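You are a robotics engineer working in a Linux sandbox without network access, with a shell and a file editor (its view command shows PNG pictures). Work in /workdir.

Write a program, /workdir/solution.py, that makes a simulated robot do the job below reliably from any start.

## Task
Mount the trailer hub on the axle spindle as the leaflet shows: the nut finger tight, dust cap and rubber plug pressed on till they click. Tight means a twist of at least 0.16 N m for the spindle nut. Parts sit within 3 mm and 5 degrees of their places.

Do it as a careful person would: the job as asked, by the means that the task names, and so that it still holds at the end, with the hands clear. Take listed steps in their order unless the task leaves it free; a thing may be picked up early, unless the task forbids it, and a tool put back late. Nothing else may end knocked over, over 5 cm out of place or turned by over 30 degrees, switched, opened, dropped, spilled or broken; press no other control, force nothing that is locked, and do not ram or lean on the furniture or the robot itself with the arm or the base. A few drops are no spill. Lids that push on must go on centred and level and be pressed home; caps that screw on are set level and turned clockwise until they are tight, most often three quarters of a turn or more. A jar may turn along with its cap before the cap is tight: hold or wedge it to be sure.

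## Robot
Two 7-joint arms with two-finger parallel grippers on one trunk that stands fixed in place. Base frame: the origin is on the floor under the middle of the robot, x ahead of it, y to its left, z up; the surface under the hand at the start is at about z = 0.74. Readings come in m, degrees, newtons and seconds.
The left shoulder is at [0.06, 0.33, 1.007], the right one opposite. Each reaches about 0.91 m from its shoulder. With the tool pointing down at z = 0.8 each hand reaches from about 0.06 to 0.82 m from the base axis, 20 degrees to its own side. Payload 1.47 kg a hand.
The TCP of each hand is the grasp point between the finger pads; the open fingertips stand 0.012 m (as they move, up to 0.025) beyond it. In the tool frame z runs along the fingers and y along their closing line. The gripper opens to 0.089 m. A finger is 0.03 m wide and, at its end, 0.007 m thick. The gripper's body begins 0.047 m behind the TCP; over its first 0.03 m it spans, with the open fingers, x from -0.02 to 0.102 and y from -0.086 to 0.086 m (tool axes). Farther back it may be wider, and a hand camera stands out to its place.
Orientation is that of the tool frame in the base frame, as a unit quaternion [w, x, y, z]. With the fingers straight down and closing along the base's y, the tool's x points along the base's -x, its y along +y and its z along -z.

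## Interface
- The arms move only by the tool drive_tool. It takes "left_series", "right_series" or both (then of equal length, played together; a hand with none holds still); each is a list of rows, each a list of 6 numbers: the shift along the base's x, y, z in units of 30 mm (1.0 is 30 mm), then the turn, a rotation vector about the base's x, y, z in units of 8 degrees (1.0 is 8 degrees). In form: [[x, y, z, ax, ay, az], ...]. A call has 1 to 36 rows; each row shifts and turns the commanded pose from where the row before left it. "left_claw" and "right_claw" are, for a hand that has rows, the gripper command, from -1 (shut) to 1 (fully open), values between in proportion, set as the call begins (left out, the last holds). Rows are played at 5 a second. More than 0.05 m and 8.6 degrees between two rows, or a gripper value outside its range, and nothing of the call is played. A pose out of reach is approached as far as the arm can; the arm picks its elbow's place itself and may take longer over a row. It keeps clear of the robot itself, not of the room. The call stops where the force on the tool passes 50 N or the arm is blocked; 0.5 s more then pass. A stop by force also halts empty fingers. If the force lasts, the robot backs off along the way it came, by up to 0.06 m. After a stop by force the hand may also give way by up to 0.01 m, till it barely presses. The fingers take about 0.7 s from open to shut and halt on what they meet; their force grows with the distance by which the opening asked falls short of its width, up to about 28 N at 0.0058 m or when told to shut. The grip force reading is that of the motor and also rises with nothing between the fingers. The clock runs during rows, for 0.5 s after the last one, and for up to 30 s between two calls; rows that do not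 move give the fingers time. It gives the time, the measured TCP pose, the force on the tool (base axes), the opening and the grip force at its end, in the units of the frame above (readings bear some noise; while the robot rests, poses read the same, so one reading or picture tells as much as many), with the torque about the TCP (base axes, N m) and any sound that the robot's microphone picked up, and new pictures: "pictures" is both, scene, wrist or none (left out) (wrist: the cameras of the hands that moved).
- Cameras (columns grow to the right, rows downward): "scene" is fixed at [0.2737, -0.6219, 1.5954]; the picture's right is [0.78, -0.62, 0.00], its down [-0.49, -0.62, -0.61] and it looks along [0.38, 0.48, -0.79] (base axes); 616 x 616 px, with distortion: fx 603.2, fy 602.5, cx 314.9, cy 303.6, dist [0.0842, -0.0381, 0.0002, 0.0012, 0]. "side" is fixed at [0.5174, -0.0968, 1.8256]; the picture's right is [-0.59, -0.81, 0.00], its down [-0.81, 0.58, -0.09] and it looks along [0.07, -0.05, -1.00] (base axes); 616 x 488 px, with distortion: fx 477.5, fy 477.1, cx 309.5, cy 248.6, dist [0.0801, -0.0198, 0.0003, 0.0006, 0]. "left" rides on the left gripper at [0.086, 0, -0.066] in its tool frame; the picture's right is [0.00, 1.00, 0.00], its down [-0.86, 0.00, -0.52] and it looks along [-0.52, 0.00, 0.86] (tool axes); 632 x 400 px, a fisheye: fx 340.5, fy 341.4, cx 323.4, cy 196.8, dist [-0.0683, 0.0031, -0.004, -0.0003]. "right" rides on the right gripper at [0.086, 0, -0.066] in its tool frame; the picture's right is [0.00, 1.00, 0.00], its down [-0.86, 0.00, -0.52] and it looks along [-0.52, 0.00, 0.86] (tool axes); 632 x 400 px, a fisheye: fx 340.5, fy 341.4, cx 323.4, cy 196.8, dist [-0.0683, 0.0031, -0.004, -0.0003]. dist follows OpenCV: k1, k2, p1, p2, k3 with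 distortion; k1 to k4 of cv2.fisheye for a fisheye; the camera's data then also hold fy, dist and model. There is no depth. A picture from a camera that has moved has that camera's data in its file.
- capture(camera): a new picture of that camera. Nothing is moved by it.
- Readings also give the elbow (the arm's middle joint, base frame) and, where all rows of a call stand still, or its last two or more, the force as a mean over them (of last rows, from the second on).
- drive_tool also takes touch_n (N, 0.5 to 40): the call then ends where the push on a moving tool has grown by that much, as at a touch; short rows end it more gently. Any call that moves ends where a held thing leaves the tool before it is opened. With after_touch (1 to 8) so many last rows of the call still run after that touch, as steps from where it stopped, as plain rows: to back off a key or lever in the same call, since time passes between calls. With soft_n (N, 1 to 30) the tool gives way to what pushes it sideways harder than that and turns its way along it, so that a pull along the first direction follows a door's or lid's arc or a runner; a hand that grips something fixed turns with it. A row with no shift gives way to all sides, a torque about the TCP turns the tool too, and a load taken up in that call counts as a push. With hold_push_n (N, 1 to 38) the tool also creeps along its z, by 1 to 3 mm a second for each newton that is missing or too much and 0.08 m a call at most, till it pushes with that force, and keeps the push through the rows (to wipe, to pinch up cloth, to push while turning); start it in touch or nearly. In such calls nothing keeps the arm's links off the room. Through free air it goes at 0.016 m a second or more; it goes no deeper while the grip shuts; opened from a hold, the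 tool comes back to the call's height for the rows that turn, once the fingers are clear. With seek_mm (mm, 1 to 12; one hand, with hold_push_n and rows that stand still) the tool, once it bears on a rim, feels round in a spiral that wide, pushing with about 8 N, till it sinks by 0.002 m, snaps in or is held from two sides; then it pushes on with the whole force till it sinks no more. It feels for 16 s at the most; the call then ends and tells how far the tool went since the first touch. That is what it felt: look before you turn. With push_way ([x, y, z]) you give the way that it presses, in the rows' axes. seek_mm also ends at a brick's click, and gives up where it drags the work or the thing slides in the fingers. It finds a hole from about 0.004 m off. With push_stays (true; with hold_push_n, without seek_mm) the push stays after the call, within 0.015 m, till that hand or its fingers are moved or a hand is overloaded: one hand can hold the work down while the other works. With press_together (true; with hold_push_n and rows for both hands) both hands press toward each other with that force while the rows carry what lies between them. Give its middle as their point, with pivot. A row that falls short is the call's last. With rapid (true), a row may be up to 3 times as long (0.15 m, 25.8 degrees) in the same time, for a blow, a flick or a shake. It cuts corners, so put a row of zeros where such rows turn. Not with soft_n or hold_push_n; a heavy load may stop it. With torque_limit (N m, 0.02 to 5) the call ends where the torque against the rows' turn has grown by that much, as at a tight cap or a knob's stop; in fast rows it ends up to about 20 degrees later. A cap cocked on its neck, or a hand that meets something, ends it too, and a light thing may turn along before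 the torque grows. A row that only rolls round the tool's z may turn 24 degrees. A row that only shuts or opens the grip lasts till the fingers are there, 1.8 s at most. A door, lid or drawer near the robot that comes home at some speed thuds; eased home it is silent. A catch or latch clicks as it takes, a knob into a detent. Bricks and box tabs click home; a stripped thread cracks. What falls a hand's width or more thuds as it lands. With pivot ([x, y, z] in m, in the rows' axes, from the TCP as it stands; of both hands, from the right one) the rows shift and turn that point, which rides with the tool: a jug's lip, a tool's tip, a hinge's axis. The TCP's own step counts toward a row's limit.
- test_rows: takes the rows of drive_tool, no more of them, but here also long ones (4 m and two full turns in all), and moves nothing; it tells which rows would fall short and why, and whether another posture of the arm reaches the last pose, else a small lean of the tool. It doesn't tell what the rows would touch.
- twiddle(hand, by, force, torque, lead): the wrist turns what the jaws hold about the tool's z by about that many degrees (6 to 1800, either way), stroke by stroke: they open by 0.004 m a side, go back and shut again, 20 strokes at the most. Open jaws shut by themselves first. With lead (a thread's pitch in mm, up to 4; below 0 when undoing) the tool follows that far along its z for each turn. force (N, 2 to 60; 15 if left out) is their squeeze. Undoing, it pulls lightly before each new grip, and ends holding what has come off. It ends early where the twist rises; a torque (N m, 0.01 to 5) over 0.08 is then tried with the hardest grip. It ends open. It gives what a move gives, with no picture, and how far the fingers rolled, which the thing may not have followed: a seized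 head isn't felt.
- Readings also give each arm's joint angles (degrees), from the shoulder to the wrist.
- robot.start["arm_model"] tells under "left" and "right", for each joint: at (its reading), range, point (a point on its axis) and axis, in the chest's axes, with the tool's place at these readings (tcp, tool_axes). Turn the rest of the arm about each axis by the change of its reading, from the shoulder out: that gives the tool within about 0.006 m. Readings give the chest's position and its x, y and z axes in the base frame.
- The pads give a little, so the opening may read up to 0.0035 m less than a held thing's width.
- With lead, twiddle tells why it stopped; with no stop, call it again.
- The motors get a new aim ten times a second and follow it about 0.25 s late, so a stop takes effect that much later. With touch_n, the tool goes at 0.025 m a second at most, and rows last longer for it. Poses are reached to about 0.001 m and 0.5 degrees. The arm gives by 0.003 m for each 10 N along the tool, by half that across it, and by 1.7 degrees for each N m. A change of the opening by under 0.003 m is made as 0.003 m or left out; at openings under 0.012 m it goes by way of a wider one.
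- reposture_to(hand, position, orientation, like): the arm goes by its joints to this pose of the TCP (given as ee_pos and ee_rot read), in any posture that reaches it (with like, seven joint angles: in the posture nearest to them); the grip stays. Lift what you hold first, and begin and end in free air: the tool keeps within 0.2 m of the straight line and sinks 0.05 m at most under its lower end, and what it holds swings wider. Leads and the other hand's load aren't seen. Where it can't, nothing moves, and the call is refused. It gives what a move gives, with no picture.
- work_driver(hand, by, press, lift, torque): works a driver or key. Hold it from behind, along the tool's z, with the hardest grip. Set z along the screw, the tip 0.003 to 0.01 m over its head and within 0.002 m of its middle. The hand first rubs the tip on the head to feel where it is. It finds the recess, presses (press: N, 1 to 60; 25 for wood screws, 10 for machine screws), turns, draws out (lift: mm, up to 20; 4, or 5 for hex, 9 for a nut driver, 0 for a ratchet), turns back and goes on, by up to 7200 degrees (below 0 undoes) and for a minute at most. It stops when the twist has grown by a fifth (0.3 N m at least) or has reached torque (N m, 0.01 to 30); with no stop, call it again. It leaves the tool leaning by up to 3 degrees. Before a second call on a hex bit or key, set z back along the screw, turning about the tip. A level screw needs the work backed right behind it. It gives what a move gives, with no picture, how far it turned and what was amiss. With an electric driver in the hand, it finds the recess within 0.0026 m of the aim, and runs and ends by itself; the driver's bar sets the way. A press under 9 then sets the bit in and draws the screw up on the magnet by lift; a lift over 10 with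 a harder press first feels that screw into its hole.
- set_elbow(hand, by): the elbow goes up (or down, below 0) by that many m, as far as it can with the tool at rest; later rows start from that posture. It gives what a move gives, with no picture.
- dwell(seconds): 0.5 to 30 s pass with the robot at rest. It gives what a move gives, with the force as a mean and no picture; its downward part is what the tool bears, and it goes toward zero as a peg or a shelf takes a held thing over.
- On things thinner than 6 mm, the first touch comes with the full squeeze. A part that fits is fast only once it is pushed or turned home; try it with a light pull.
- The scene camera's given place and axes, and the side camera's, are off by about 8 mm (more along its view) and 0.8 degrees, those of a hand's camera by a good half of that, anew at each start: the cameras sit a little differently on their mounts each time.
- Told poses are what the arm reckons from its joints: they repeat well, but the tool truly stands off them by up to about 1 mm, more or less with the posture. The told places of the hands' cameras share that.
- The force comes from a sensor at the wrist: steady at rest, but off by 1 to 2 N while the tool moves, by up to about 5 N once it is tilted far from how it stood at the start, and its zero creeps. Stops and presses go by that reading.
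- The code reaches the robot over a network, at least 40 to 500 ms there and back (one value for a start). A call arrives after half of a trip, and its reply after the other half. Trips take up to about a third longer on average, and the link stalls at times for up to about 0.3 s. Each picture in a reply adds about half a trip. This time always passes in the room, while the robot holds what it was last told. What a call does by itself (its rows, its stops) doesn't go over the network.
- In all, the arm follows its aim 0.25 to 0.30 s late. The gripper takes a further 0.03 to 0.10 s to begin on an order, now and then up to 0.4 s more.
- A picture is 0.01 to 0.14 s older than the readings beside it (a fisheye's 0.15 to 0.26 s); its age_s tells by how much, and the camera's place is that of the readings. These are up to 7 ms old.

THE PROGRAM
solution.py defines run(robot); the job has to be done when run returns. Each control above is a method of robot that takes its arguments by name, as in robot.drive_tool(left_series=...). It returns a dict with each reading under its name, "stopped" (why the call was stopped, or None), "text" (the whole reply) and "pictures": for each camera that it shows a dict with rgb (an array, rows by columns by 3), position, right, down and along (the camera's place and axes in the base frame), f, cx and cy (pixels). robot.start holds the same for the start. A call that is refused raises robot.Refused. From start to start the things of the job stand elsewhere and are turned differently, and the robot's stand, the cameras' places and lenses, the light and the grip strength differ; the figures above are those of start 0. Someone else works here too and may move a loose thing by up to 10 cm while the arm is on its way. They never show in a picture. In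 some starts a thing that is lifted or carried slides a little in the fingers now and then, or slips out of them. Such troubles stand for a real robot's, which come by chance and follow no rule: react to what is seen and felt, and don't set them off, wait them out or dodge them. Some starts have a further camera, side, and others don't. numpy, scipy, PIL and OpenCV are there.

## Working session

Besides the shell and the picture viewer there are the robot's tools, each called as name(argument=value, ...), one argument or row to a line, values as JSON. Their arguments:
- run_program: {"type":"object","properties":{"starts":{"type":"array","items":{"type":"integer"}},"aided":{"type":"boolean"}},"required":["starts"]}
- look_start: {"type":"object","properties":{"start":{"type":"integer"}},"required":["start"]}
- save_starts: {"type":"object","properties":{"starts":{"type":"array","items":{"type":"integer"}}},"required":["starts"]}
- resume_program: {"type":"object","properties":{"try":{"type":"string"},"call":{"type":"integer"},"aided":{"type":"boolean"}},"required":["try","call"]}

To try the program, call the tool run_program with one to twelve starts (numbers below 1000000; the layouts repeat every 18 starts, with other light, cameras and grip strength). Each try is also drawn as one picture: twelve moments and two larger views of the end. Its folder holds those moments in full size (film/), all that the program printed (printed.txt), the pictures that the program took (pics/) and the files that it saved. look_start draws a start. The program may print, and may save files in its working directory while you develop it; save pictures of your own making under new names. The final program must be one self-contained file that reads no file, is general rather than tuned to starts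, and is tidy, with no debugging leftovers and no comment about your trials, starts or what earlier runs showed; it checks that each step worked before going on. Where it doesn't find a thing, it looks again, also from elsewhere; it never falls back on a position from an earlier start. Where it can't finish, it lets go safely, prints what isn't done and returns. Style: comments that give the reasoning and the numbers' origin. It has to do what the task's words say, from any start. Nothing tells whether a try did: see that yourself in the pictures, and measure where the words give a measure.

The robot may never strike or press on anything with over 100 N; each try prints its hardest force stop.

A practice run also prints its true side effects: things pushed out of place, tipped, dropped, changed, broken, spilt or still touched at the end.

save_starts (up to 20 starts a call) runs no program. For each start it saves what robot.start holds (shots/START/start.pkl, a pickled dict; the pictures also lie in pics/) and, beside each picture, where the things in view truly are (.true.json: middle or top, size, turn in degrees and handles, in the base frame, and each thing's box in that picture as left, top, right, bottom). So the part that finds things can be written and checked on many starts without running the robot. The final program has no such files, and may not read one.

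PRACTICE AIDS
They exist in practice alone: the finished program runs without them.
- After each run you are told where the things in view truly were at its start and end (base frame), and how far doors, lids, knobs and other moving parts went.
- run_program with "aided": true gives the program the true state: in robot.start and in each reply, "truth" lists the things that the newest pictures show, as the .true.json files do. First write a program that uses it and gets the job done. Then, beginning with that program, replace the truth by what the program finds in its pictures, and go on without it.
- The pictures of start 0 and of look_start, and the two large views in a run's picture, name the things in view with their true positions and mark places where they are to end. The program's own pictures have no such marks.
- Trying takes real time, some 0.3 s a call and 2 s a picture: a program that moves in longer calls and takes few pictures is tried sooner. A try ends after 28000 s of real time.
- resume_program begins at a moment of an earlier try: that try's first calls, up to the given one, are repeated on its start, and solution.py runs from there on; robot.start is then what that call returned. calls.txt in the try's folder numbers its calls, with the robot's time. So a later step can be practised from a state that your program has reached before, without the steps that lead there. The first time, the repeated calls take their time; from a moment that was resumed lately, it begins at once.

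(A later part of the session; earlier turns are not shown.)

```bash
cd /workdir; ls; ls runs | tail -20; wc -l src/*; cat src/a_head.py src/b_vision.py
```

```text
__pycache__
dev
pics
runs
shots
solution.py
src
src_v1
start0
v
015_start120
016_start126
016_start127
016_start128
016_start129
016_start130
016_start131
016_start132
016_start133
016_start134
017_start126
018_start127
018_start128
018_start129
018_start130
018_start132
018_start135
019_start127
019_start131
019_start134
  120 src/a_head.py
  256 src/b_vision.py
  192 src/c_arm.py
  152 src/d_bench.py
  107 src/e_plan.py
  337 src/f_job.py
   34 src/z_dev.py
 1198 total
"""Mounts a trailer hub on its spindle, part by part as the leaflet shows.

Lengths are in mm and angles in degrees, in the base frame unless said otherwise.
A pose of the tool is (x, y, z, yaw, pitch): yaw is the way the hand's camera faces and
pitch leans the fingers that way; at pitch 0 they point straight down.
"""
from dataclasses import dataclass, replace
from functools import cache

import cv2
import numpy as np
from scipy.optimize import least_squares
from scipy.spatial.transform import Rotation

# Tints are log(red/green) and log(green/blue) less those of the table's wood in the
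# same picture, which takes out the light's colour and the camera's cast.
GREY, ORANGE, YELLOW, RED = (-0.16, -0.28), (0.35, 0.0), (0.01, 0.43), (0.44, -0.21)


@dataclass(frozen=True)
class Part:
    """A round part. The sizes are measured on the parts; heights count from its underside."""
    name: str
    height: float
    radius: float
    seat: float     # height of its underside above the table once it is mounted
    width: float    # the gripper's reading when it holds the part
    squeeze: float  # the opening asked for: 6 mm short gives the full force, rubber gets less
    bite: float     # height of the fingertips on the part
    circles: tuple  # (radius, height) of the edges by which it is seen from above
    band: float     # radius at which it is plain and has its tint, at the first circle's height
    tint: tuple = GREY


SEAL = Part("grease seal", 8, 28, 45, 56, 45, 1, ((22.0, 7.5), (28.2, 7.5)), 25.3, ORANGE)
LARGE = Part("large bearing", 16, 27, 54, 52.6, 45, 1, ((15.4, 16), (22.6, 16)), 19)
HUB = Part("hub", 77, 64, 46, 55.6, 45, 50, ((64, 40), (22.8, 77)), 57)
SMALL = Part("small bearing", 15, 22.5, 108, 43.2, 36, 7, ((10.5, 15), (21.7, 15)), 16)
WASHER = Part("washer", 3, 19, 123, 38.2, 31, -2, ((9.0, 3), (19.0, 3)), 14)
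NUT = Part("nut", 15, 15.6, 126.5, 27, 20, 4, ((8.5, 15), (14.3, 15)), 11.5)
RETAINER = Part("nut retainer", 11, 18.5, 132.5, 36.7, 31, 2, ((9.1, 11), (18.6, 11)), 14, YELLOW)
CAP = Part("dust cap", 41, 28.5, 117, 56.5, 53, 18, ((10.4, 41), (26.7, 41)), 18)
PLUG = Part("rubber plug", 13, 16, 155, 31.3, 28, 4, ((16, 12.5),), 10)
PARTS = (SEAL, LARGE, HUB, SMALL, WASHER, NUT, RETAINER, CAP, PLUG)  # the leaflet's order

# A part that falls may land upside down. The washer and the nut are the same on both sides.
UPSIDE_DOWN = {
    LARGE: replace(LARGE, bite=4, circles=((15.4, 16), (25, 16)), band=20),
    SMALL: replace(SMALL, bite=1, circles=((10.5, 15), (17.5, 15)), band=14),
    RETAINER: replace(RETAINER, circles=((18.6, 11), (9.1, 1.5))),
    CAP: replace(CAP, circles=((28.3, 41), (10.4, 1.5))),
    PLUG: replace(PLUG, width=20, squeeze=16.5, bite=8.7, circles=((10, 13), (16, 8)), band=5),  # held by its stem
}

SPINDLE_TOP, SPINDLE_TIP_RADIUS = 149.3, 8
PLATE_TOP, PLATE_HALF = 8, 70
REST_TOP, REST_BASE = 21, 12    # the washer lies on the ridge of a wooden rest
STUD_TOP, STUD_CIRCLE = 65, 49  # the hub's four wheel studs
LEAFLET_HALF, LEAFLET_TOP, LEAFLET_LEAN = 205, 280, np.radians(29)

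ROOM = 18  # the fingers come down this much wider than the part

# Where parts are sought: all of the table top that the two hands reach (middle, half sides).
AREA = (np.array([570.0, 0.0]), (380, 780))


class Trouble(Exception):
    """A step did not work."""


class Lost(Trouble):
    """The part is no longer between the fingers."""


def heading(angle):
    """The unit vectors, in the table's plane, at these angles."""
    return np.stack([np.cos(np.radians(angle)), np.sin(np.radians(angle))], -1)


def at_height(xy, z):
    xy = np.asarray(xy, float)[..., :2]
    return np.concatenate([xy, np.broadcast_to(z, xy.shape[:-1])[..., None]], -1)


def apart(a, b):
    """Distance in the table's plane."""
    return np.linalg.norm(np.asarray(a)[..., :2] - np.asarray(b)[..., :2], axis=-1)


# ---------------------------------------------------------------- the hand's shape

def tool_axes(yaw, pitch):
    return Rotation.from_euler("ZY", [yaw, 180 - pitch], degrees=True)


def fingertip(opening):
    """How far the tips stand beyond the TCP: 12 mm when open, more as their 55 mm links swing in."""
    return np.sqrt(55 ** 2 - (opening / 2 - 9) ** 2) - 30


def hand_blocks(opening):
    """Blocks of points (tool frame) that fill the hand; the first four are the fingers."""
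    y, z = opening / 2, fingertip(opening)
    boxes = [((-15, 15), (y, y + 7), (z - 11, z)),           # fingertip
             ((-15, 15), (y, y + 14), (z - 50, z - 11)),     # finger
             ((-9, 9), (y, y + 28), (-45, z - 42)),          # link
             ((-9, 9), (20, y + 45), (-70, -42)),            # knuckle
             ((-28, 28), (0, 52), (-77, -47)),               # palm
             ((-38, 38), (0, 52), (-120, -77)),              # body
             ((-60, -38), (0, 18), (-120, -82)),             # box at the back
             ((38, 110), (0, 14), (-100, -63)),              # camera on its bracket
             ((-48, 48), (0, 48), (-170, -120))]             # wrist
    blocks = []
    for box in boxes:
        sides = [np.linspace(low, high, int((high - low) / 11) + 2) for low, high in box]
        points = np.stack(np.meshgrid(*sides), -1).reshape(-1, 3)
        blocks += [points, points * (1, -1, 1)]
    return blocks


# ---------------------------------------------------------------- seeing

class View:
    """One picture of a hand's fisheye camera."""

    def __init__(self, picture, mount):
        self.rgb = np.ascontiguousarray(picture["rgb"])
        self.focal = np.array([picture["f"], picture["fy"]])
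        self.middle = np.array([picture["cx"], picture["cy"]])
        self.dist = np.array(picture["dist"], float)
        self.told_place = 1000 * np.array(picture["position"])
        self.told_axes = Rotation.from_matrix([picture[k] for k in ("right", "down", "along")]).as_matrix()
        self.correct(mount)
        # Wood is the one large warm surface, and the yardstick for all colours.
        tone = np.log(self.rgb.astype(np.float32) + 8)
        warm = tints(tone)
        wood = (abs(warm[..., 0] - 0.2) < 0.18) & (abs(warm[..., 1] - 0.47) < 0.33) & (self.rgb[..., 1] > 50)
        self.tone = tone - np.median(tone[wood if wood.sum() > 2000 else tone[..., 0] > 0], 0)
        rows, columns = np.indices(wood.shape)  # the lens shows a disc of about 1 rad
        self.valid = (np.hypot(columns - self.middle[0], rows - self.middle[1]) < self.focal[0]).astype(np.float32)
        self.valid[:3] = self.valid[-3:] = self.valid[:, :3] = self.valid[:, -3:] = 0

    def correct(self, mount):
        """Apply how far the camera sits off its told place (shift and turn, in its own axes)."""
        self.place = self.told_place + mount[:3] @ self.told_axes
        self.axes = Rotation.from_rotvec(-mount[3:6], degrees=True).as_matrix() @ self.told_axes

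    def hide(self, points):
        """Leave out the part of the picture that a body with these points covers."""
        outline = cv2.convexHull(self.project(points).astype(np.int32))
        cv2.fillPoly(self.valid, [outline], 0)
        cv2.polylines(self.valid, [outline], True, 0, 7)

    def project(self, points):
        q = (points - self.place) @ self.axes.T
        r = np.hypot(q[..., 0], q[..., 1]) + 1e-9
        t = np.minimum(np.arctan2(r, q[..., 2]), 1.4)  # the lens model folds back beyond 80 degrees
        bent = t * np.polyval(np.r_[self.dist[::-1], 1], t * t)
        return self.middle + self.focal * q[..., :2] * (bent / r)[..., None]

    def bearings(self, pixels):
        flat = ((pixels - self.middle) / self.focal).reshape(-1, 1, 2)
        return at_height(cv2.fisheye.undistortPoints(flat, np.eye(3), self.dist)[:, 0], 1.0)

    def on_plane(self, bearings, z):
        rays = bearings @ self.axes
        return self.place + rays * ((z - self.place[2]) / rays[:, 2:])

    def sample(self, image, points):
        return cv2.remap(image, self.project(points).astype(np.float32), None, cv2.INTER_CUBIC)


def tints(tone):
    return tone[..., :2] - tone[..., 1:]


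def is_wood(tone):
    return (np.linalg.norm(tints(tone), axis=-1) < 0.17) & (tone.mean(-1) > -0.7)


def cells(centre, counts, size):
    """The x, y of the cells of a map around a centre."""
    sides = [size * (np.arange(n) - (n - 1) / 2) for n in np.broadcast_to(counts, 2)]
    return np.asarray(centre)[:2] + np.stack(np.meshgrid(*sides), -1)


def calibrate(views, table):
    """How the camera truly sits on the hand, and the table's height, from the wood's grain.

    A speck of grain must fall on the same spot of the table in all views. These differ
    in place, yaw and pitch, which fixes all six figures of the mount.
    """
    sift, specks = cv2.SIFT_create(1500, contrastThreshold=0.008), []
    for view in views:
        xy = cells(view.on_plane(np.array([[0, -0.1, 1]]), table)[0], 750, 0.8)
        plane = at_height(xy, table)
        wood = is_wood(view.sample(view.tone, plane)) & (view.sample(view.valid, plane) > 0.5)
        grey = cv2.cvtColor(view.sample(view.rgb, plane), cv2.COLOR_RGB2GRAY)
        found, looks = sift.detectAndCompute(grey, cv2.erode(wood.astype(np.uint8), np.ones((13, 13))))
        if len(found) > 10:
            specks.append((view, at_height(xy[0, 0] + 0.8 * cv2.KeyPoint_convert(found), table), looks))
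    pairs = []
    for i, (one, here, looks) in enumerate(specks):
        for other, there, others in specks[:i]:
            a, b = np.array([(m.queryIdx, m.trainIdx) for m, n in cv2.BFMatcher().knnMatch(looks, others, k=2)
                             if m.distance < 0.75 * n.distance], int).reshape(-1, 2).T
            near = apart(here[a], there[b]) < 40
            if near.sum() > 5:
                pairs.append((one, other, one.bearings(one.project(here[a[near]])), other.project(there[b[near]])))
    if len(pairs) < 2 * len(views):
        raise Trouble("too little of the table's grain is seen to calibrate a hand's camera")

    def misfit(guess):
        for view in views:
            view.correct(guess)
        return np.concatenate([(other.project(one.on_plane(rays, guess[6])) - pixels).ravel()
                               for one, other, rays, pixels in pairs])

    guess = np.r_[np.zeros(6), table]
    for loss, pixels in (("soft_l1", 2.0), ("cauchy", 0.6)):
        guess = least_squares(misfit, guess, loss=loss, f_scale=pixels, x_scale="jac", max_nfev=40).x
    if np.median(abs(misfit(guess))) > 1.5:
        raise Trouble("the views of a hand's camera do not agree")
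    return guess[:6], guess[6]


class Plan:
    """Views blended into a map of one level plane. Only what lies at its height comes out sharp."""

    def __init__(self, views, centre, half, z, size=1.0):
        counts = np.ceil(np.broadcast_to(half, 2) / size / 4).astype(int)
        self.size, self.xy = size, cells(centre, 8 * counts, size)
        coarse = at_height(cells(centre, counts, 8 * size), z)
        tone, edge, total = 0, 0, 1e-12
        for view in views:
            # Near and steep views count most. Projection is smooth: every 8th cell is enough.
            distance = np.linalg.norm(coarse - view.place, axis=-1)
            merit = (view.place[2] - z) ** 4 / distance ** 6
            pixels, merit = (cv2.resize(a.astype(np.float32), None, fx=8, fy=8) for a in (view.project(coarse), merit))
            weight = merit * cv2.remap(view.valid, pixels, None, cv2.INTER_NEAREST)
            seen = cv2.remap(view.tone, pixels, None, cv2.INTER_LINEAR)
            dx, dy = (cv2.Sobel(seen, -1, *way, scale=0.125 / size) for way in ((1, 0), (0, 1)))
            xx, yy, xy = (cv2.transform(a, np.ones((1, 3))) for a in (dx * dx, dy * dy, dx * dy))
            # Edges as doubled angles, so that dark-on-light equals light-on-dark; their
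            # strength levels off at 8 % a mm, about twice that of the wood's grain.
            edge = edge + (xx - yy + 2j * xy) * (weight / (xx + yy + 0.08 ** 2))
            tone, total = tone + seen * weight[..., None], total + weight
        self.tone, self.edge, self.seen = tone / total[..., None], edge / total, total > 1e-9

    def ring(self, radius):
        offsets = cells((0, 0), 2 * int(radius / self.size) + 7, self.size)
        weights = np.exp(-0.5 * ((apart(offsets, (0, 0)) - radius) / (0.6 * self.size)) ** 2)
        return weights / weights.sum(), np.arctan2(offsets[..., 1], offsets[..., 0])

    def ring_mean(self, values, radius):
        return cv2.filter2D(values, -1, self.ring(radius)[0])

    def ring_edge(self, radius):
        """For each cell, how much of a circle round it is an edge (0 to 1)."""
        weights, angle = self.ring(radius)
        return (cv2.filter2D(self.edge.real.copy(), -1, weights * np.cos(2 * angle))
                + cv2.filter2D(self.edge.imag.copy(), -1, weights * np.sin(2 * angle)))

    def best(self, score):
        cell = np.unravel_index(np.argmax(score), score.shape)
        return float(score[cell]), self.xy[cell]

    def at(self, values, xy):
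        column, row = np.moveaxis(np.rint((xy - self.xy[0, 0]) / self.size).astype(int), -1, 0)
        return values[row.clip(0, len(values) - 1), column.clip(0, values.shape[1] - 1)]

    def sides(self, centre, yaws, distance, along):
        """For each yaw, how much of a straight side is an edge; it faces that way, so far from the centre."""
        xy = centre[:2] + distance * heading(yaws)[..., None, :] + along[:, None] * heading(yaws + 90)[..., None, :]
        return (self.at(self.edge, xy).mean(-1) * np.exp(-2j * np.radians(yaws))).real


def likeness(part, plan_at):
    """For each cell, how well the part fits there: about 0.7 for the part itself.

    plan_at(height) gives the plan at that height on the part.
    """
    edges = [plan_at(height).ring_edge(radius) for radius, height in part.circles]
    plan, outermost = plan_at(part.circles[0][1]), max(part.circles)[0]
    tone = plan.ring_mean(plan.tone, part.band)
    mottle = np.sqrt(np.maximum(plan.ring_mean(plan.tone ** 2, part.band) - tone ** 2, 0).mean(-1))
    score = (np.min(edges, 0) + np.mean(edges, 0)) / 2 - 0.4 * mottle
    score -= 2 * np.maximum(np.linalg.norm(tints(tone) - part.tint, axis=-1) - 0.06, 0)
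    if outermost - part.band > 4:  # a narrower ring is all edge in a blurred picture
        score -= np.maximum(plan.ring_edge(part.band), 0)
    if part.name == PLUG.name:  # it has few edges to tell it by, but it is black
        score -= np.maximum(tone.mean(-1) + 0.55, 0)
    return np.where(plan.ring_mean(plan.seen.astype(np.float32), outermost) > 0.7, score, -1)


def polygon_yaw(views, centre, z, corners, across):
    """The way one side of a regular polygon faces."""
    yaws = np.arange(0, 360 / corners)
    half_side = across / 2 * np.tan(np.pi / corners)
    fit = Plan(views, centre, across, z, across / 80).sides(
        centre, yaws[:, None] + np.arange(0, 360, 360 / corners), across / 2, np.linspace(-0.9, 0.9, 25) * half_side)
    return np.degrees(np.angle(np.sum(fit.mean(1) * np.exp(1j * np.radians(yaws * corners))))) / corners


def yaw_of(part, views, place):
    """The way a flat of the nut faces, a stud of the hub stands, or the rest's ridge runs."""
    if part is NUT:
        return polygon_yaw(views, place, place[2] + part.height, 6, part.width)
    if part is HUB:  # bright studs on a dark flange
        plan, yaws = Plan(views, place, 64, place[2] + STUD_TOP - 3), np.arange(0, 360, 2)
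        bright = plan.at(plan.tone.mean(-1), place[:2] + STUD_CIRCLE * heading(yaws))
        return np.degrees(np.angle(np.sum(bright * np.exp(4j * np.radians(yaws))))) / 4
    if part is WASHER:  # the rest's base is 80 mm across the ridge and 70 mm along it
        plan, yaws = Plan(views, place, 64, place[2] - REST_TOP + REST_BASE), np.arange(0, 180, 2)
        along = np.linspace(-32, 32, 33)
        return float(np.argmax(sum(plan.sides(place, yaws + turn, distance, along)
                                   for turn, distance in ((0, 35), (90, 40), (180, 35), (270, 40)))) * 2)
    return 0.0


@dataclass
class Fit:
    """Where a part's circles were found."""
    place: np.ndarray
    axis: np.ndarray
    circles: list  # with the radii as they appear: blur shifts an edge evenly all round
    share: float   # of the points on the circles, those that lie on an edge


def trace(views, place, circles, sink=0.05, lean=0.05, blur=1.0, reach=6):
    """Refine a place to a fraction of a pixel from the edges of circles round it.

    It may be off by `reach` sideways, by about `sink` in height and `lean` degrees in
    tilt, and the radii by about `blur`.
    """
    plans = [Plan(views, place, max(circles)[0] + reach + 3, place[2] + height, 0.5) for _, height in circles]
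    score = sum(plan.ring_edge(radius) for plan, (radius, _) in zip(plans, circles))
    start = plans[0].best(score - 9.0 * (apart(plans[0].xy, place) > reach))[1]
    guess = first = np.r_[start, place[2], 0, 0, [radius for radius, _ in circles]]
    doubt = np.r_[9, 9, sink, lean, lean, [blur] * len(circles)]
    spokes, offsets = heading(np.arange(0, 360, 6)), np.arange(-2.4, 2.5, 0.1)

    def frame(x):
        return Rotation.from_rotvec([x[3], x[4], 0], degrees=True).as_matrix()

    def misfit(x):
        gaps = []
        for view, rays, k in marks:
            eye, rays = (view.place - x[:3]) @ frame(x), rays @ view.axes @ frame(x)
            gaps.append(apart(eye + rays * (circles[k][1] - eye[2]) / rays[:, 2:], (0, 0)) - x[5 + k])
        return np.concatenate([0.5 * (x - first) / doubt, *gaps])

    for _ in range(3):
        marks = []
        for view in views:
            for k, (_, height) in enumerate(circles):
                points = guess[:3] + at_height((guess[5 + k] + offsets)[:, None, None] * spokes, height) @ frame(guess).T
                strip = cv2.GaussianBlur(view.sample(view.rgb.astype(np.float32), points), (1, 0), 0.1, sigmaY=2.5)
                slope = np.linalg.norm(np.gradient(strip, 0.1, axis=0), axis=-1)
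                step = np.argmax(slope * np.cos(offsets / 2.2)[:, None], 0), np.arange(len(spokes))
                sure = (slope[step] > 6) & (abs(offsets[step[0]]) < 2) & (view.sample(view.valid, points)[step] > 0.5)
                if sure.any():
                    marks.append((view, view.bearings(view.project(points[step][sure])), k))
        fit = least_squares(misfit, guess, loss=lambda z: robust(z, len(first)), f_scale=0.25)
        guess = fit.x
    share = np.sum(abs(fit.fun[len(first):]) < 0.5) / (len(views) * len(circles) * len(spokes))
    return Fit(guess[:3], frame(guess)[:, 2], [(r, h) for r, (_, h) in zip(guess[5:], circles)], share)


def robust(squares, plain):
    """Cauchy's loss with its derivatives, but plain squares for the first few residuals."""
    loss = np.array([np.log1p(squares), 1 / (1 + squares), -1 / (1 + squares) ** 2])
    loss[:, :plain] = squares[:plain], np.ones(plain), np.zeros(plain)
    return loss
```

```bash
cd /workdir; cat src/c_arm.py src/d_bench.py
```

```text
# ---------------------------------------------------------------- moving

class Arm:
    """One arm with its gripper and camera. Every move starts from the measured pose."""

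    FULL_OPENING = 88.9
    WRIST_REACH = 644  # shoulder to wrist is 649 mm with the elbow straight
    TURNS = (40, 320)  # yaw from the arm's own bearing that the last joint's 175 degrees allow
    EASY = (30, -30, -20, 120, -15, 85, 0)  # joint angles with the elbow up and no joint near its end

    def __init__(self, robot, name):
        self.robot, self.name, self.side = robot, name, 1 if name == "left" else -1
        start = robot.start
        first_joint = start["arm_model"][name]["point"][0] @ np.array(start["chest axes"])
        self.shoulder = 1000 * (start["chest position"] + first_joint)
        self.mount = np.zeros(6)
        self.spindle = None  # the spindle's foot in this arm's own reckoning, if it reaches there
        self.read(start)

    def read(self, reply):
        place = 1000 * np.array(reply[self.name + "_ee_pos"])
        self.axes = Rotation.from_quat(np.roll(reply[self.name + "_ee_rot"], -1))
        _, across, along = self.axes.as_matrix().T
        # Yaws a full turn apart are not the same to the last joint, so its angle picks the one.
        about = self.yaw_for(place, 180 + reply[self.name + "_joint angles"][6])
        yaw = about + (np.degrees(np.arctan2(-across[0], across[1])) - about + 180) % 360 - 180
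        self.pose = np.r_[place, yaw, np.degrees(np.arctan2(along[:2] @ heading(yaw), -along[2]))]
        self.opening = 1000 * reply[self.name + "_grip_width"]
        self.grip_force = reply[self.name + "_grasp_force"]
        self.force = np.array(reply[self.name + "_contact_force"])
        self.text = reply["text"]

    def point(self, offset):
        """Where a point of the tool frame is now."""
        return self.pose[:3] + self.axes.apply(offset)

    def offset_of(self, point):
        return self.axes.inv().apply(point - self.pose[:3])

    def yaw_for(self, place, turn):
        """The yaw that is `turn` from the arm's bearing to a place; at 180 the last joint is centred."""
        x, y = place[:2] - self.shoulder[:2]
        return np.degrees(np.arctan2(y, x)) + self.side * turn

    def turn_for(self, place, yaw):
        return (self.side * (yaw - self.yaw_for(place, 0))) % 360

    def spare_reach(self, pose):
        """The wrist lies 247 mm behind the TCP and 76 mm to the shoulder's side of the tool."""
        along = tool_axes(*pose[3:]).apply((0, 0, 1))
        back = self.shoulder - (pose[:3] - 247 * along)
        sideways = back - (back @ along) * along
        return self.WRIST_REACH - np.linalg.norm(back - 76 * sideways / np.linalg.norm(sideways))

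    def within_reach(self, pose):
        """The pose, drawn toward the shoulder as far as need be."""
        pose = np.array(pose, float)
        while self.spare_reach(pose) < 0:
            pose[:2] -= 3 * heading(self.yaw_for(pose, 0))
        return pose

    def call(self, control, **arguments):
        """Use one of the robot's controls; returns why it was stopped, if it was."""
        try:
            reply = getattr(self.robot, control)(**arguments)
        except self.robot.Refused as refusal:
            raise Trouble(f"the {self.name} arm refuses: {refusal}") from refusal
        self.read(reply)
        if "left the tool" in (reply["stopped"] or ""):
            raise Lost(f"a part slipped out of the {self.name} hand")
        return reply["stopped"]

    def play(self, rows, opening=None, **options):
        """Play rows of (shift, rotation vector). Only a stop that the options ask for is no trouble."""
        arguments = {self.name + "_series": (np.array(rows, float) / (30, 30, 30, 8, 8, 8)).tolist()}
        if opening is not None:
            arguments[self.name + "_claw"] = 2 * min(opening / self.FULL_OPENING, 1) - 1
        stop = self.call("drive_tool", **arguments, **options)
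        if stop and not options:
            raise Trouble(f"the {self.name} arm was {stop}")
        return stop

    def move(self, goal, opening=None, stride=40):
        """Go in a straight line through free air."""
        goal = np.array(goal, float)
        for _ in range(5):
            gap = goal - self.pose
            count = int(max(np.linalg.norm(gap[:3]) / stride, np.hypot(*gap[3:]) / 7.5)) + 1
            path = np.linspace(self.pose, goal, count + 1)[:35]  # a call has 36 rows at the most
            axes = [self.axes] + [tool_axes(*pose[3:]) for pose in path[1:]]
            turns = [(b * a.inv()).as_rotvec(degrees=True) for a, b in zip(axes, axes[1:])]
            self.play(np.r_[np.c_[np.diff(path[:, :3], axis=0), turns], np.zeros((2, 6))], opening)
            if np.abs(goal - self.pose).max() < 2:
                return
        raise Trouble(f"the {self.name} arm does not get to where it should")

    def swing(self, place, axes):
        """Go by the joints to any place and axes, high in free air."""
        stop = self.call("reposture_to", hand=self.name, position=(np.array(place) / 1000).tolist(),
                         orientation=np.roll(axes.as_quat(), 1).tolist(), like=list(self.EASY))
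        if stop:
            raise Trouble(f"the {self.name} arm was {stop}")

    def settle(self, goal, offset=(0, 0, 0)):
        """Bring a point of the tool down onto a place, to within some tenths of a mm.

        The joints move in steps, which scatter the tool by about 0.3 mm. So the aim
        is put right by the mean of four readings on the way.
        """
        for k, z in enumerate(np.linspace(self.point(offset)[2], goal[2], 5)[1:], 1):
            shift = (at_height(goal, z) - self.point(offset)) / (k, k, 1)
            count = int(np.linalg.norm(shift) / 15) + 1
            self.play([np.r_[shift / count, 0, 0, 0]] * count)

    def rise(self, z):
        """Go straight up to at least this height."""
        if self.pose[2] < z - 2:
            self.move(self.within_reach(np.r_[self.pose[:2], z, self.pose[3:]]), stride=25)

    def lower(self, depth, touch=5, stride=3):
        """Go straight down so far, or to a touch; says whether something was touched."""
        count = min(int(max(depth, 0) / stride) + 1, 36)
        return bool(self.play([[0, 0, -max(depth, 0) / count, 0, 0, 0]] * count, touch_n=touch))

    def grip(self, opening):
        self.play(np.zeros((2, 6)), opening)

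    def look(self):
        view = View(self.robot.capture(camera=self.name)["pictures"][self.name], self.mount)
        for block in hand_blocks(self.opening)[:6]:
            view.hide(self.point(block))
        return view


@dataclass
class Hold:
    """How a part sits in a hand."""
    arm: Arm
    part: Part
    shape: Part         # the part as it is seen and gripped: itself, or upside down
    offset: np.ndarray  # the middle of its underside, in the tool frame
    pitch: float        # the part is level as long as the tool keeps this pitch
    yaw: float = 0.0    # the tool's yaw less the part's
    circles: list = None

    def place(self):
        return self.arm.point(self.offset)

    def pose_for(self, place, yaw):
        return np.r_[place - tool_axes(yaw, self.pitch).apply(self.offset), yaw, self.pitch]

    def over(self, pose, z):
        """The pose above another at which the part and the fingertips are no lower than z."""
        under = tool_axes(*pose[3:]).apply(self.offset)[2] + min(self.shape.bite, 0)
        return np.r_[pose[:2], z - under, pose[3:]]

    def body(self):
        """Points (tool frame) that fill the hand and outline the part."""
        rim = self.shape.radius * heading(np.arange(0, 360, 15))
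        return np.concatenate([*hand_blocks(self.shape.width),
                               self.offset + tool_axes(0, self.pitch).inv().apply(at_height(rim, 0))])

    def measure(self):
        """See that the part is in the fingers, and where: it may slide or tip in them."""
        arm, place, view = self.arm, self.place(), self.arm.look()
        if self.part is SEAL:  # too soft to tell by the grip's force, and no longer round
            plan = Plan([view], place, 24, place[2] + SEAL.height)
            orange = np.mean(np.linalg.norm(tints(plan.tone) - ORANGE, axis=-1) < 0.2)
            note("orange", orange)
            if orange < 0.1:  # held, it fills a fifth of this square
                raise Trouble("the grease seal is not seen in the hand")
            return
        if arm.grip_force < 4:
            raise Lost(f"the {self.part.name} is not in the hand")
        if self.circles is None:  # it still lies where it lay, so its height is known
            fit = trace([view], place, self.shape.circles[:1 if self.part is NUT else 2])
            self.circles = fit.circles
        else:
            # One view tells height and tilt less well than a part keeps them, so only a clear change counts.
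            fit = trace([view], place, self.circles, sink=3, lean=4, blur=0.05)
            lean = np.degrees(np.arcsin(fit.axis[:2] @ heading(arm.pose[3])))
            note("free", fit.place[2] - place[2], lean, fit.share)
            if abs(fit.place[2] - place[2]) < 2.2 and abs(lean) < 3:
                fit = trace([view], place, self.circles, blur=0.3)
            elif fit.share > 0.3 and self.part is not NUT:  # the nut is turned about the upright tool
                self.pitch = arm.pose[4] + lean
        note("held", self.part.name, arm.opening, arm.grip_force, arm.offset_of(fit.place) - self.offset, fit.share)
        if fit.share < 0.25:
            raise Trouble(f"the {self.part.name} does not sit well in the hand")
        self.offset = arm.offset_of(fit.place)


# ---------------------------------------------------------------- what stands where

@dataclass
class Lying:
    """Where a loose part lies: the middle of its underside, its yaw (see yaw_of), and its shape as it lies."""
    place: np.ndarray
    yaw: float
    shape: Part


class Bench:
    """The table, the spindle and the leaflet, and the parts that still lie loose."""

    SURE = 0.42  # a part scores 0.5 to 0.85 as itself; anything else stays under 0.33

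    def __init__(self, views, table):
        self.table, self.loose, self.mounted, self.rest = table, {}, [], None
        self.find_spindle(views)
        self.find_leaflet(views)
        plan = Plan(views, *AREA, table, 4.0)
        self.top = cv2.convexHull(plan.xy[cv2.erode((is_wood(plan.tone) & plan.seen).astype(np.uint8),
                                                    np.ones((9, 9))) > 0].astype(np.float32))
        self.update(views, *AREA)

    def find_spindle(self, views):
        plan = Plan(views, *AREA, self.table + PLATE_TOP, 2.0)
        off_red = np.linalg.norm(tints(plan.tone) - RED, axis=-1)
        score, plate = plan.best(-(plan.ring_mean(off_red, 45) + plan.ring_mean(off_red, 62)) / 2)
        if score < -0.25:
            raise Trouble("the spindle's red plate is not to be seen")
        plan = Plan(views, plate, 60, self.table + PLATE_TOP)  # the spindle's foot is the plate's dark middle
        dark = np.linalg.norm(tints(plan.tone) - RED, axis=-1) > 0.25
        plate = plan.best(plan.ring_mean(dark.astype(np.float32), 20) - 1.0 * (apart(plan.xy, plate) > 15))[1]
        plan = Plan(views, plate, 24, self.table + SPINDLE_TOP, 0.5)
        near = apart(plan.xy, plate) < 10
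        self.spindle = at_height(plan.best(plan.ring_edge(SPINDLE_TIP_RADIUS) - 1.0 * ~near)[1], self.table)
        self.plate_yaw = polygon_yaw(views, self.spindle, self.table + PLATE_TOP, 4, 2 * PLATE_HALF)

    def find_leaflet(self, views):
        """The leaflet's lower edge: a line of its width with paper behind, and wood before and beside."""
        plan = Plan(views, *AREA, self.table, 4.0)
        paper = (~is_wood(plan.tone) & plan.seen).astype(np.float32)
        fits = []
        for yaw in range(-45, 46, 2):
            xy = cells((0, 0), 125, 4.0)
            behind, aside = xy @ heading(yaw), abs(xy @ heading(yaw + 90))
            inside = (abs(behind - 12) < 12) & (aside < LEAFLET_HALF)
            around = (abs(behind) < 24) & (aside < LEAFLET_HALF + 40) & ~inside
            score = cv2.filter2D(paper, -1, inside / inside.sum() - around / around.sum(), borderType=cv2.BORDER_CONSTANT)
            fits.append((*plan.best(score - 1.0 * (plan.xy[..., 0] < self.spindle[0])), yaw))
        self.leaflet = max(fits, key=lambda fit: fit[0])[1:]

    def update(self, views, centre, half, fallen=()):
        """Look for the loose parts around a centre; returns those that were seen.

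        Those that may have fallen are also sought upside down, and on the plate and the rest.
        """
        for view in views:
            for x, y, radius, top in self.stack():
                rim = np.array([x, y]) + radius * heading(np.arange(0, 360, 20))
                view.hide(np.r_[at_height(rim, top), at_height(rim, max(top - 60, self.table))])
        plan_at = cache(lambda z: Plan(views, centre, half, z))
        plan, finds = plan_at(self.table + PLATE_TOP), []
        for part in PARTS[len(self.mounted):]:
            known = self.loose.get(part)
            if known and not plan.at(np.pad(plan.seen[25:-25, 25:-25], 25), known.place[:2]):
                continue  # where it lay is not in view, so there is no ground to think it elsewhere
            levels = {self.table: True, **({known.place[2]: True} if known else {})}
            shapes = {part, known.shape if known else part}
            if part is WASHER:
                levels[self.table + REST_TOP] = True
            if part in fallen:
                shapes.add(UPSIDE_DOWN.get(part, part))
                levels[self.table + PLATE_TOP] = apart(plan.xy, self.spindle) < PLATE_HALF + 15
                if self.rest:
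                    levels[self.table + REST_BASE] = apart(plan.xy, self.rest.place) < 45
            for shape in shapes:
                for z, where in levels.items():
                    score = np.where(where, likeness(shape, lambda height: plan_at(z + height)), -1)
                    finds.append((part, shape, z, score))
        # One ring can pass for another, so the best fit claims its ground first. The hub, whose bore
        # looks like several parts, comes before all, and then the parts that lie where they lay.
        seen, taken = [], self.leaflet_height(plan.xy) > self.table
        while finds:
            peaks = [plan.best(np.where(taken, -1, score)) for *_, score in finds]
            ranks = [score + (score > self.SURE) * (2 * (part is HUB) + self.lies_at(part, xy))
                     for (score, xy), (part, *_) in zip(peaks, finds)]
            (score, xy), (part, shape, z, _) = max(zip(ranks, peaks, finds), key=lambda entry: entry[0])[1:]
            if score < self.SURE:
                break
            place = at_height(xy, z)
            note("seen", part.name, shape is part, place, score) if not self.lies_at(part, xy) else 0
            self.loose[part] = Lying(place, yaw_of(part, views, place), shape)
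            if z == self.table + REST_TOP:
                self.rest = self.loose[part]
            seen.append(part)
            taken |= apart(plan.xy, place) < part.radius + 10
            finds = [find for find in finds if find[0] is not part]
        return seen

    def lies_at(self, part, xy):
        return part in self.loose and apart(self.loose[part].place, xy) < 8

    def leaflet_height(self, xy, margin=0):
        edge, yaw = self.leaflet
        behind, aside = (xy - edge) @ heading(yaw) + margin, abs((xy - edge) @ heading(yaw + 90))
        return self.table + np.clip(behind / np.tan(LEAFLET_LEAN), 0, LEAFLET_TOP) * (aside < LEAFLET_HALF + 20)

    def stack(self, mounted=None):
        """The spindle with what is on it, as upright cylinders (x, y, radius, top)."""
        mounted = self.mounted if mounted is None else mounted
        sizes = [(23, 45), (16, 95), (11, SPINDLE_TOP)]
        for part in mounted:
            sizes += [(64, 45 + part.seat), (57, STUD_TOP + part.seat), (29, part.height + part.seat)] if part is HUB \
                else [(part.radius, part.seat + part.height)]
        return [(*self.spindle[:2], radius, self.table + top) for radius, top in sizes]

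    def outline(self, part):
        """A loose part as upright cylinders."""
        lying = self.loose[part]
        x, y, z = lying.place
        if lying.shape is not HUB:
            return [(x, y, lying.shape.radius, z + lying.shape.height)]
        studs = lying.place[:2] + STUD_CIRCLE * heading(lying.yaw + np.arange(0, 360, 90))
        return [(*xy, 8, z + STUD_TOP) for xy in studs] + [(x, y, 64, z + 45), (x, y, 29, z + HUB.height)]

    def obstacles(self, but=None, mounted=None):
        """All that stands on the table, as upright cylinders, except the part that is to be taken."""
        bolts = self.spindle[:2] + 78 * heading(self.plate_yaw + np.arange(45, 360, 90))
        things = self.stack(mounted) + [(*self.spindle[:2], PLATE_HALF + 3, self.table + PLATE_TOP)]
        things += [(*xy, 21, self.table + PLATE_TOP) for xy in bolts] + [(*xy, 9, self.table + 14) for xy in bolts]
        for part in self.loose:
            things += self.outline(part) if part is not but else self.outline(part)[:4] if part is HUB else []
        if self.rest and self.rest is not self.loose.get(but):
            things += [(*self.rest.place[:2], 52, self.table + REST_BASE), (*self.rest.place[:2], 32, self.table + REST_TOP)]
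        return np.array(things)

    def clearance(self, points, things):
        """The least gap between points and what stands on the table; the way up from them is as free."""
        gaps = np.maximum(apart(points[:, None], things) - things[:, 2], points[:, 2:] - things[:, 3]).min(initial=99)
        over_leaflet = points[:, 2] - self.leaflet_height(points[:, :2], margin=8)
        return min(gaps, np.sin(LEAFLET_LEAN) * np.min(np.where(over_leaflet < points[:, 2] - self.table, over_leaflet, 999)))

    def high(self):
        """The height at which whatever moves over the table clears all on it."""
        return max(top for *_, top in self.stack()) + 15

    def low(self):
        """The height that clears the loose things, wherever someone may have pushed them."""
        return max([self.table + REST_TOP] + [lying.place[2] + lying.shape.height for lying in self.loose.values()]) + 15
```

```bash
cd /workdir; cat src/e_plan.py; cat src/z_dev.py; cat dev/build.sh dev/sub.py
```

```text
# ---------------------------------------------------------------- choosing hands and poses

class Planner:
    """Weighs reach, the last joint's range and the room round the hand."""

    def __init__(self, bench, arms):
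        self.bench, self.arms = bench, arms

    def best_pose(self, hold, place, yaws, things):
        """The cost and pose that bring a hold to a place with most room and reach to spare."""
        arm, best = hold.arm, (np.inf, None)
        hand = np.concatenate(hand_blocks(hold.shape.width + ROOM))
        things = things[apart(things, place) < 220]
        for yaw in yaws:
            turn = arm.turn_for(place, yaw)
            pose = hold.pose_for(place, arm.yaw_for(place, turn))
            spare = min(arm.spare_reach(pose), arm.spare_reach(hold.over(pose, self.bench.high())))
            cost = abs(turn - 180) / 60 + max(20 - spare, 0) / 10
            if Arm.TURNS[0] <= turn <= Arm.TURNS[1] and spare >= 0 and cost < best[0]:
                gap = self.bench.clearance(pose[:3] + tool_axes(*pose[3:]).apply(hand), things)
                cost += max(16 - gap, 0) ** 2 / 10
                if gap > 3 and cost < best[0]:
                    best = cost, pose
        return best

    def grasp(self, arm, part, shape, pitch, z):
        """The hold on a part that lies at height z."""
        # A leaning finger takes the part near its lower corner, and that stays off the table.
        corner = 8 * np.sign(pitch)
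        bite = max(shape.bite, self.bench.table + 1 + corner * np.sin(np.radians(pitch)) - z)
        offset = (corner, 0, fingertip(shape.squeeze)) + tool_axes(0, pitch).inv().apply((0, 0, -bite))
        return Hold(arm, part, shape, offset, pitch)

    def ways_to_pick(self, part, mounted=None):
        """(cost, hold, pose) for each hand and pitch that can take the part where it lies."""
        lying, things = self.bench.loose[part], self.bench.obstacles(part, mounted)
        if part is NUT:  # by its flats
            turns = np.arange(30, 360, 60)
        elif part is HUB:  # between its studs
            turns = np.arange(45, 360, 90)
        elif lying is self.bench.rest:  # beside the ridge
            turns = (0, -10, 10, -20, 20, 180, 170, 190, 160, 200)
        else:
            turns = np.arange(0, 360, 10)
        for arm in self.arms:
            for pitch, price in ((0, 0), (-10, 3), (10, 6), (-20, 8), (20, 14), (-30, 14), (-40, 20)):
                hold = self.grasp(arm, part, lying.shape, pitch, lying.place[2])
                cost, pose = self.best_pose(hold, lying.place, lying.yaw + np.array(turns), things)
                if pose is not None:
                    hold.yaw = pose[3] - lying.yaw
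                    yield cost + price, hold, pose

    def way_onto_spindle(self, hold):
        part, arm, bench = hold.part, hold.arm, self.bench
        if arm.spindle is None or hold.shape is not part or abs(hold.pitch) > (0 if part is NUT else 15):
            return np.inf, None
        # The leaflet shows the studs on the plate's diagonals.
        yaws = bench.plate_yaw + 45 + hold.yaw + np.arange(0, 360, 90) if part is HUB else np.arange(0, 360, 10)
        things = np.array([thing for other in bench.loose if other is not part for thing in bench.outline(other)])
        return self.best_pose(hold, arm.spindle + (0, 0, max(part.seat, 46 if part is HUB else 80)), yaws, things.reshape(-1, 4))

    def way_to_free_spot(self, hold):
        """A pose that sets the part down nearby in the open, in easy reach of a hand that reaches the spindle."""
        bench, radius = self.bench, hold.part.radius
        things, spots = bench.obstacles(hold.part, bench.mounted + [HUB]), cells(AREA[0], (38, 78), 20.0).reshape(-1, 2)
        room = (apart(spots[:, None], things) - things[:, 2]).min(1) - radius
        inside = np.array([cv2.pointPolygonTest(bench.top, tuple(spot), True) for spot in spots]) - radius
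        reach = np.min([abs(apart(spots, arm.shoulder) - 480) for arm in self.arms if self.above(arm) is not None], 0)
        costs = (apart(spots, hold.place()) + 10 * np.maximum(70 - room, 0) + 4 * np.maximum(100 - inside, 0)
                 + 20 * np.maximum(reach - 150, 0))
        fit = (room > 12) & (inside > 5) & (bench.leaflet_height(spots, margin=radius + 60) == bench.table)
        for spot in spots[fit][np.argsort(costs[fit])]:
            pose = self.best_pose(hold, at_height(spot, bench.table), np.arange(0, 360, 15), things)[1]
            if pose is not None:
                return pose
        raise Trouble(f"there is no free spot to set the {hold.part.name} down")

    def choose(self, part):
        """The best hold and pose to take a part; one that cannot go straight onto the spindle costs more."""
        ways = [(cost + min(self.way_onto_spindle(hold)[0], 20), hold, pose) for cost, hold, pose in self.ways_to_pick(part)]
        if not ways:
            raise Trouble(f"no hand can get at the {part.name}")
        return min(ways, key=lambda way: way[0])[1:]

    def above(self, arm):
        """The pose with upright fingers over the spindle, if this arm reaches it with all parts on."""
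        if arm.spindle is not None:
            pose = np.r_[arm.spindle + (0, 0, PLUG.seat + PLUG.height + 27), arm.yaw_for(arm.spindle, 180), 0]
            if arm.spare_reach(pose) > 0:
                return arm.within_reach(np.r_[pose[:2], self.bench.high() + 25, pose[3:]])
        return None

    def way_over_table(self, hold, goal):
        """The poses by which a part is carried to above a goal.

        It stays low, where it cannot fall far, till the stack or the leaflet is in the way.
        """
        bench, start = self.bench, np.r_[hold.arm.pose[:4], hold.pitch]
        z, body, things = max(bench.low(), hold.place()[2]), hold.body(), bench.obstacles(hold.part)
        path = np.linspace(hold.over(start, z), hold.over(goal, z), 40)
        for k, pose in enumerate(path):
            if bench.clearance(pose[:3] + tool_axes(*pose[3:]).apply(body), things) < 12:
                turning, z = path[max(k - 1, 0)], max(z, bench.high())
                return [path[0], turning][:2 * bool(k)] + [hold.over(turning, z), hold.over(goal, z)]
        return [path[0], path[-1]]




# ---- development hook
import sys, pickle, traceback
np.set_printoptions(precision=2, suppress=True, linewidth=200)
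_LOG, _N = [], [0]
_ZS = {'grease seal': 789, 'large bearing': 802, 'trailer hub': 824, 'small bearing': 855, 'thrust washer': 864, 'spindle nut': 873, 'nut retainer': 877, 'dust cap': 877, 'grease plug': 901}
def note(*a):
    _LOG.append("%d %s" % (_N[0], " ".join(("%.2f" % x if isinstance(x, float) else str(x)) for x in a)))
def _tell(r):
    return "; ".join("%s %s t%s" % (t["name"], np.round(1000 * np.array(t["centre"])).astype(int), t.get("tilt")) for t in r.get("truth", []) if t["name"] in _ZS)
class _Spy:
    def __init__(s, robot): s.r = robot; s.start = robot.start; s.Refused = robot.Refused; s.calls = []
    def __getattr__(s, name):
        def call(**kw):
            r = getattr(s.r, name)(**kw); _N[0] += 1
            f, who = sys._getframe(1), []
            while f and len(who) < 5: who.append(f.f_code.co_name); f = f.f_back
            s.calls.append((_N[0], name, who, kw, {k: v for k, v in r.items() if k != "pictures"}))
            extra = [l for l in r.get("text", "").split("\n") if l and not l.startswith(("time_s", "left_", "right_", "chest")) and name != "capture"]
            extra = [l for l in extra if "joints allow" not in l and "as much as was asked" not in l]
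            if extra: _LOG.append("   %d [%s] %s" % (_N[0], "<".join(who[1:3]), " / ".join(extra)[:400]))
            if "truth" in s.start and any("left the tool" in l or "thud" in l for l in extra):
                _LOG.append("   DROP at %s %s: %s" % (r["left_ee_pos"], r["right_ee_pos"], _tell(s.capture(camera="scene"))))
            return r
        return call
_run = run
def run(robot):
    spy = _Spy(robot)
    try: _run(spy)
    except Exception: _LOG.append(traceback.format_exc()); print(_LOG[-1][-600:])
    if "truth" in spy.start: _LOG.append("END " + _tell(spy.capture(camera="scene")))
    open("log.txt", "w").write("\n".join(_LOG) + "\n"); pickle.dump(spy.calls, open("calls.pkl", "wb"))
    print(_N[0], "calls;", [l[:90] for l in _LOG if "TROUBLE" in l][:6])
#!/bin/bash
cd /workdir; if [ "$1" = final ]; then cat src/[a-y]_*.py | grep -v '^ *note(' > solution.py; else cat src/[a-z]_*.py > solution.py; fi; python3 -m py_compile solution.py && wc -l solution.py
def sub(p,a,b):
    p='/workdir/src/'+p; s=open(p).read(); assert s.count(a)==1,(p,a,s.count(a)); open(p,'w').write(s.replace(a,b))
```

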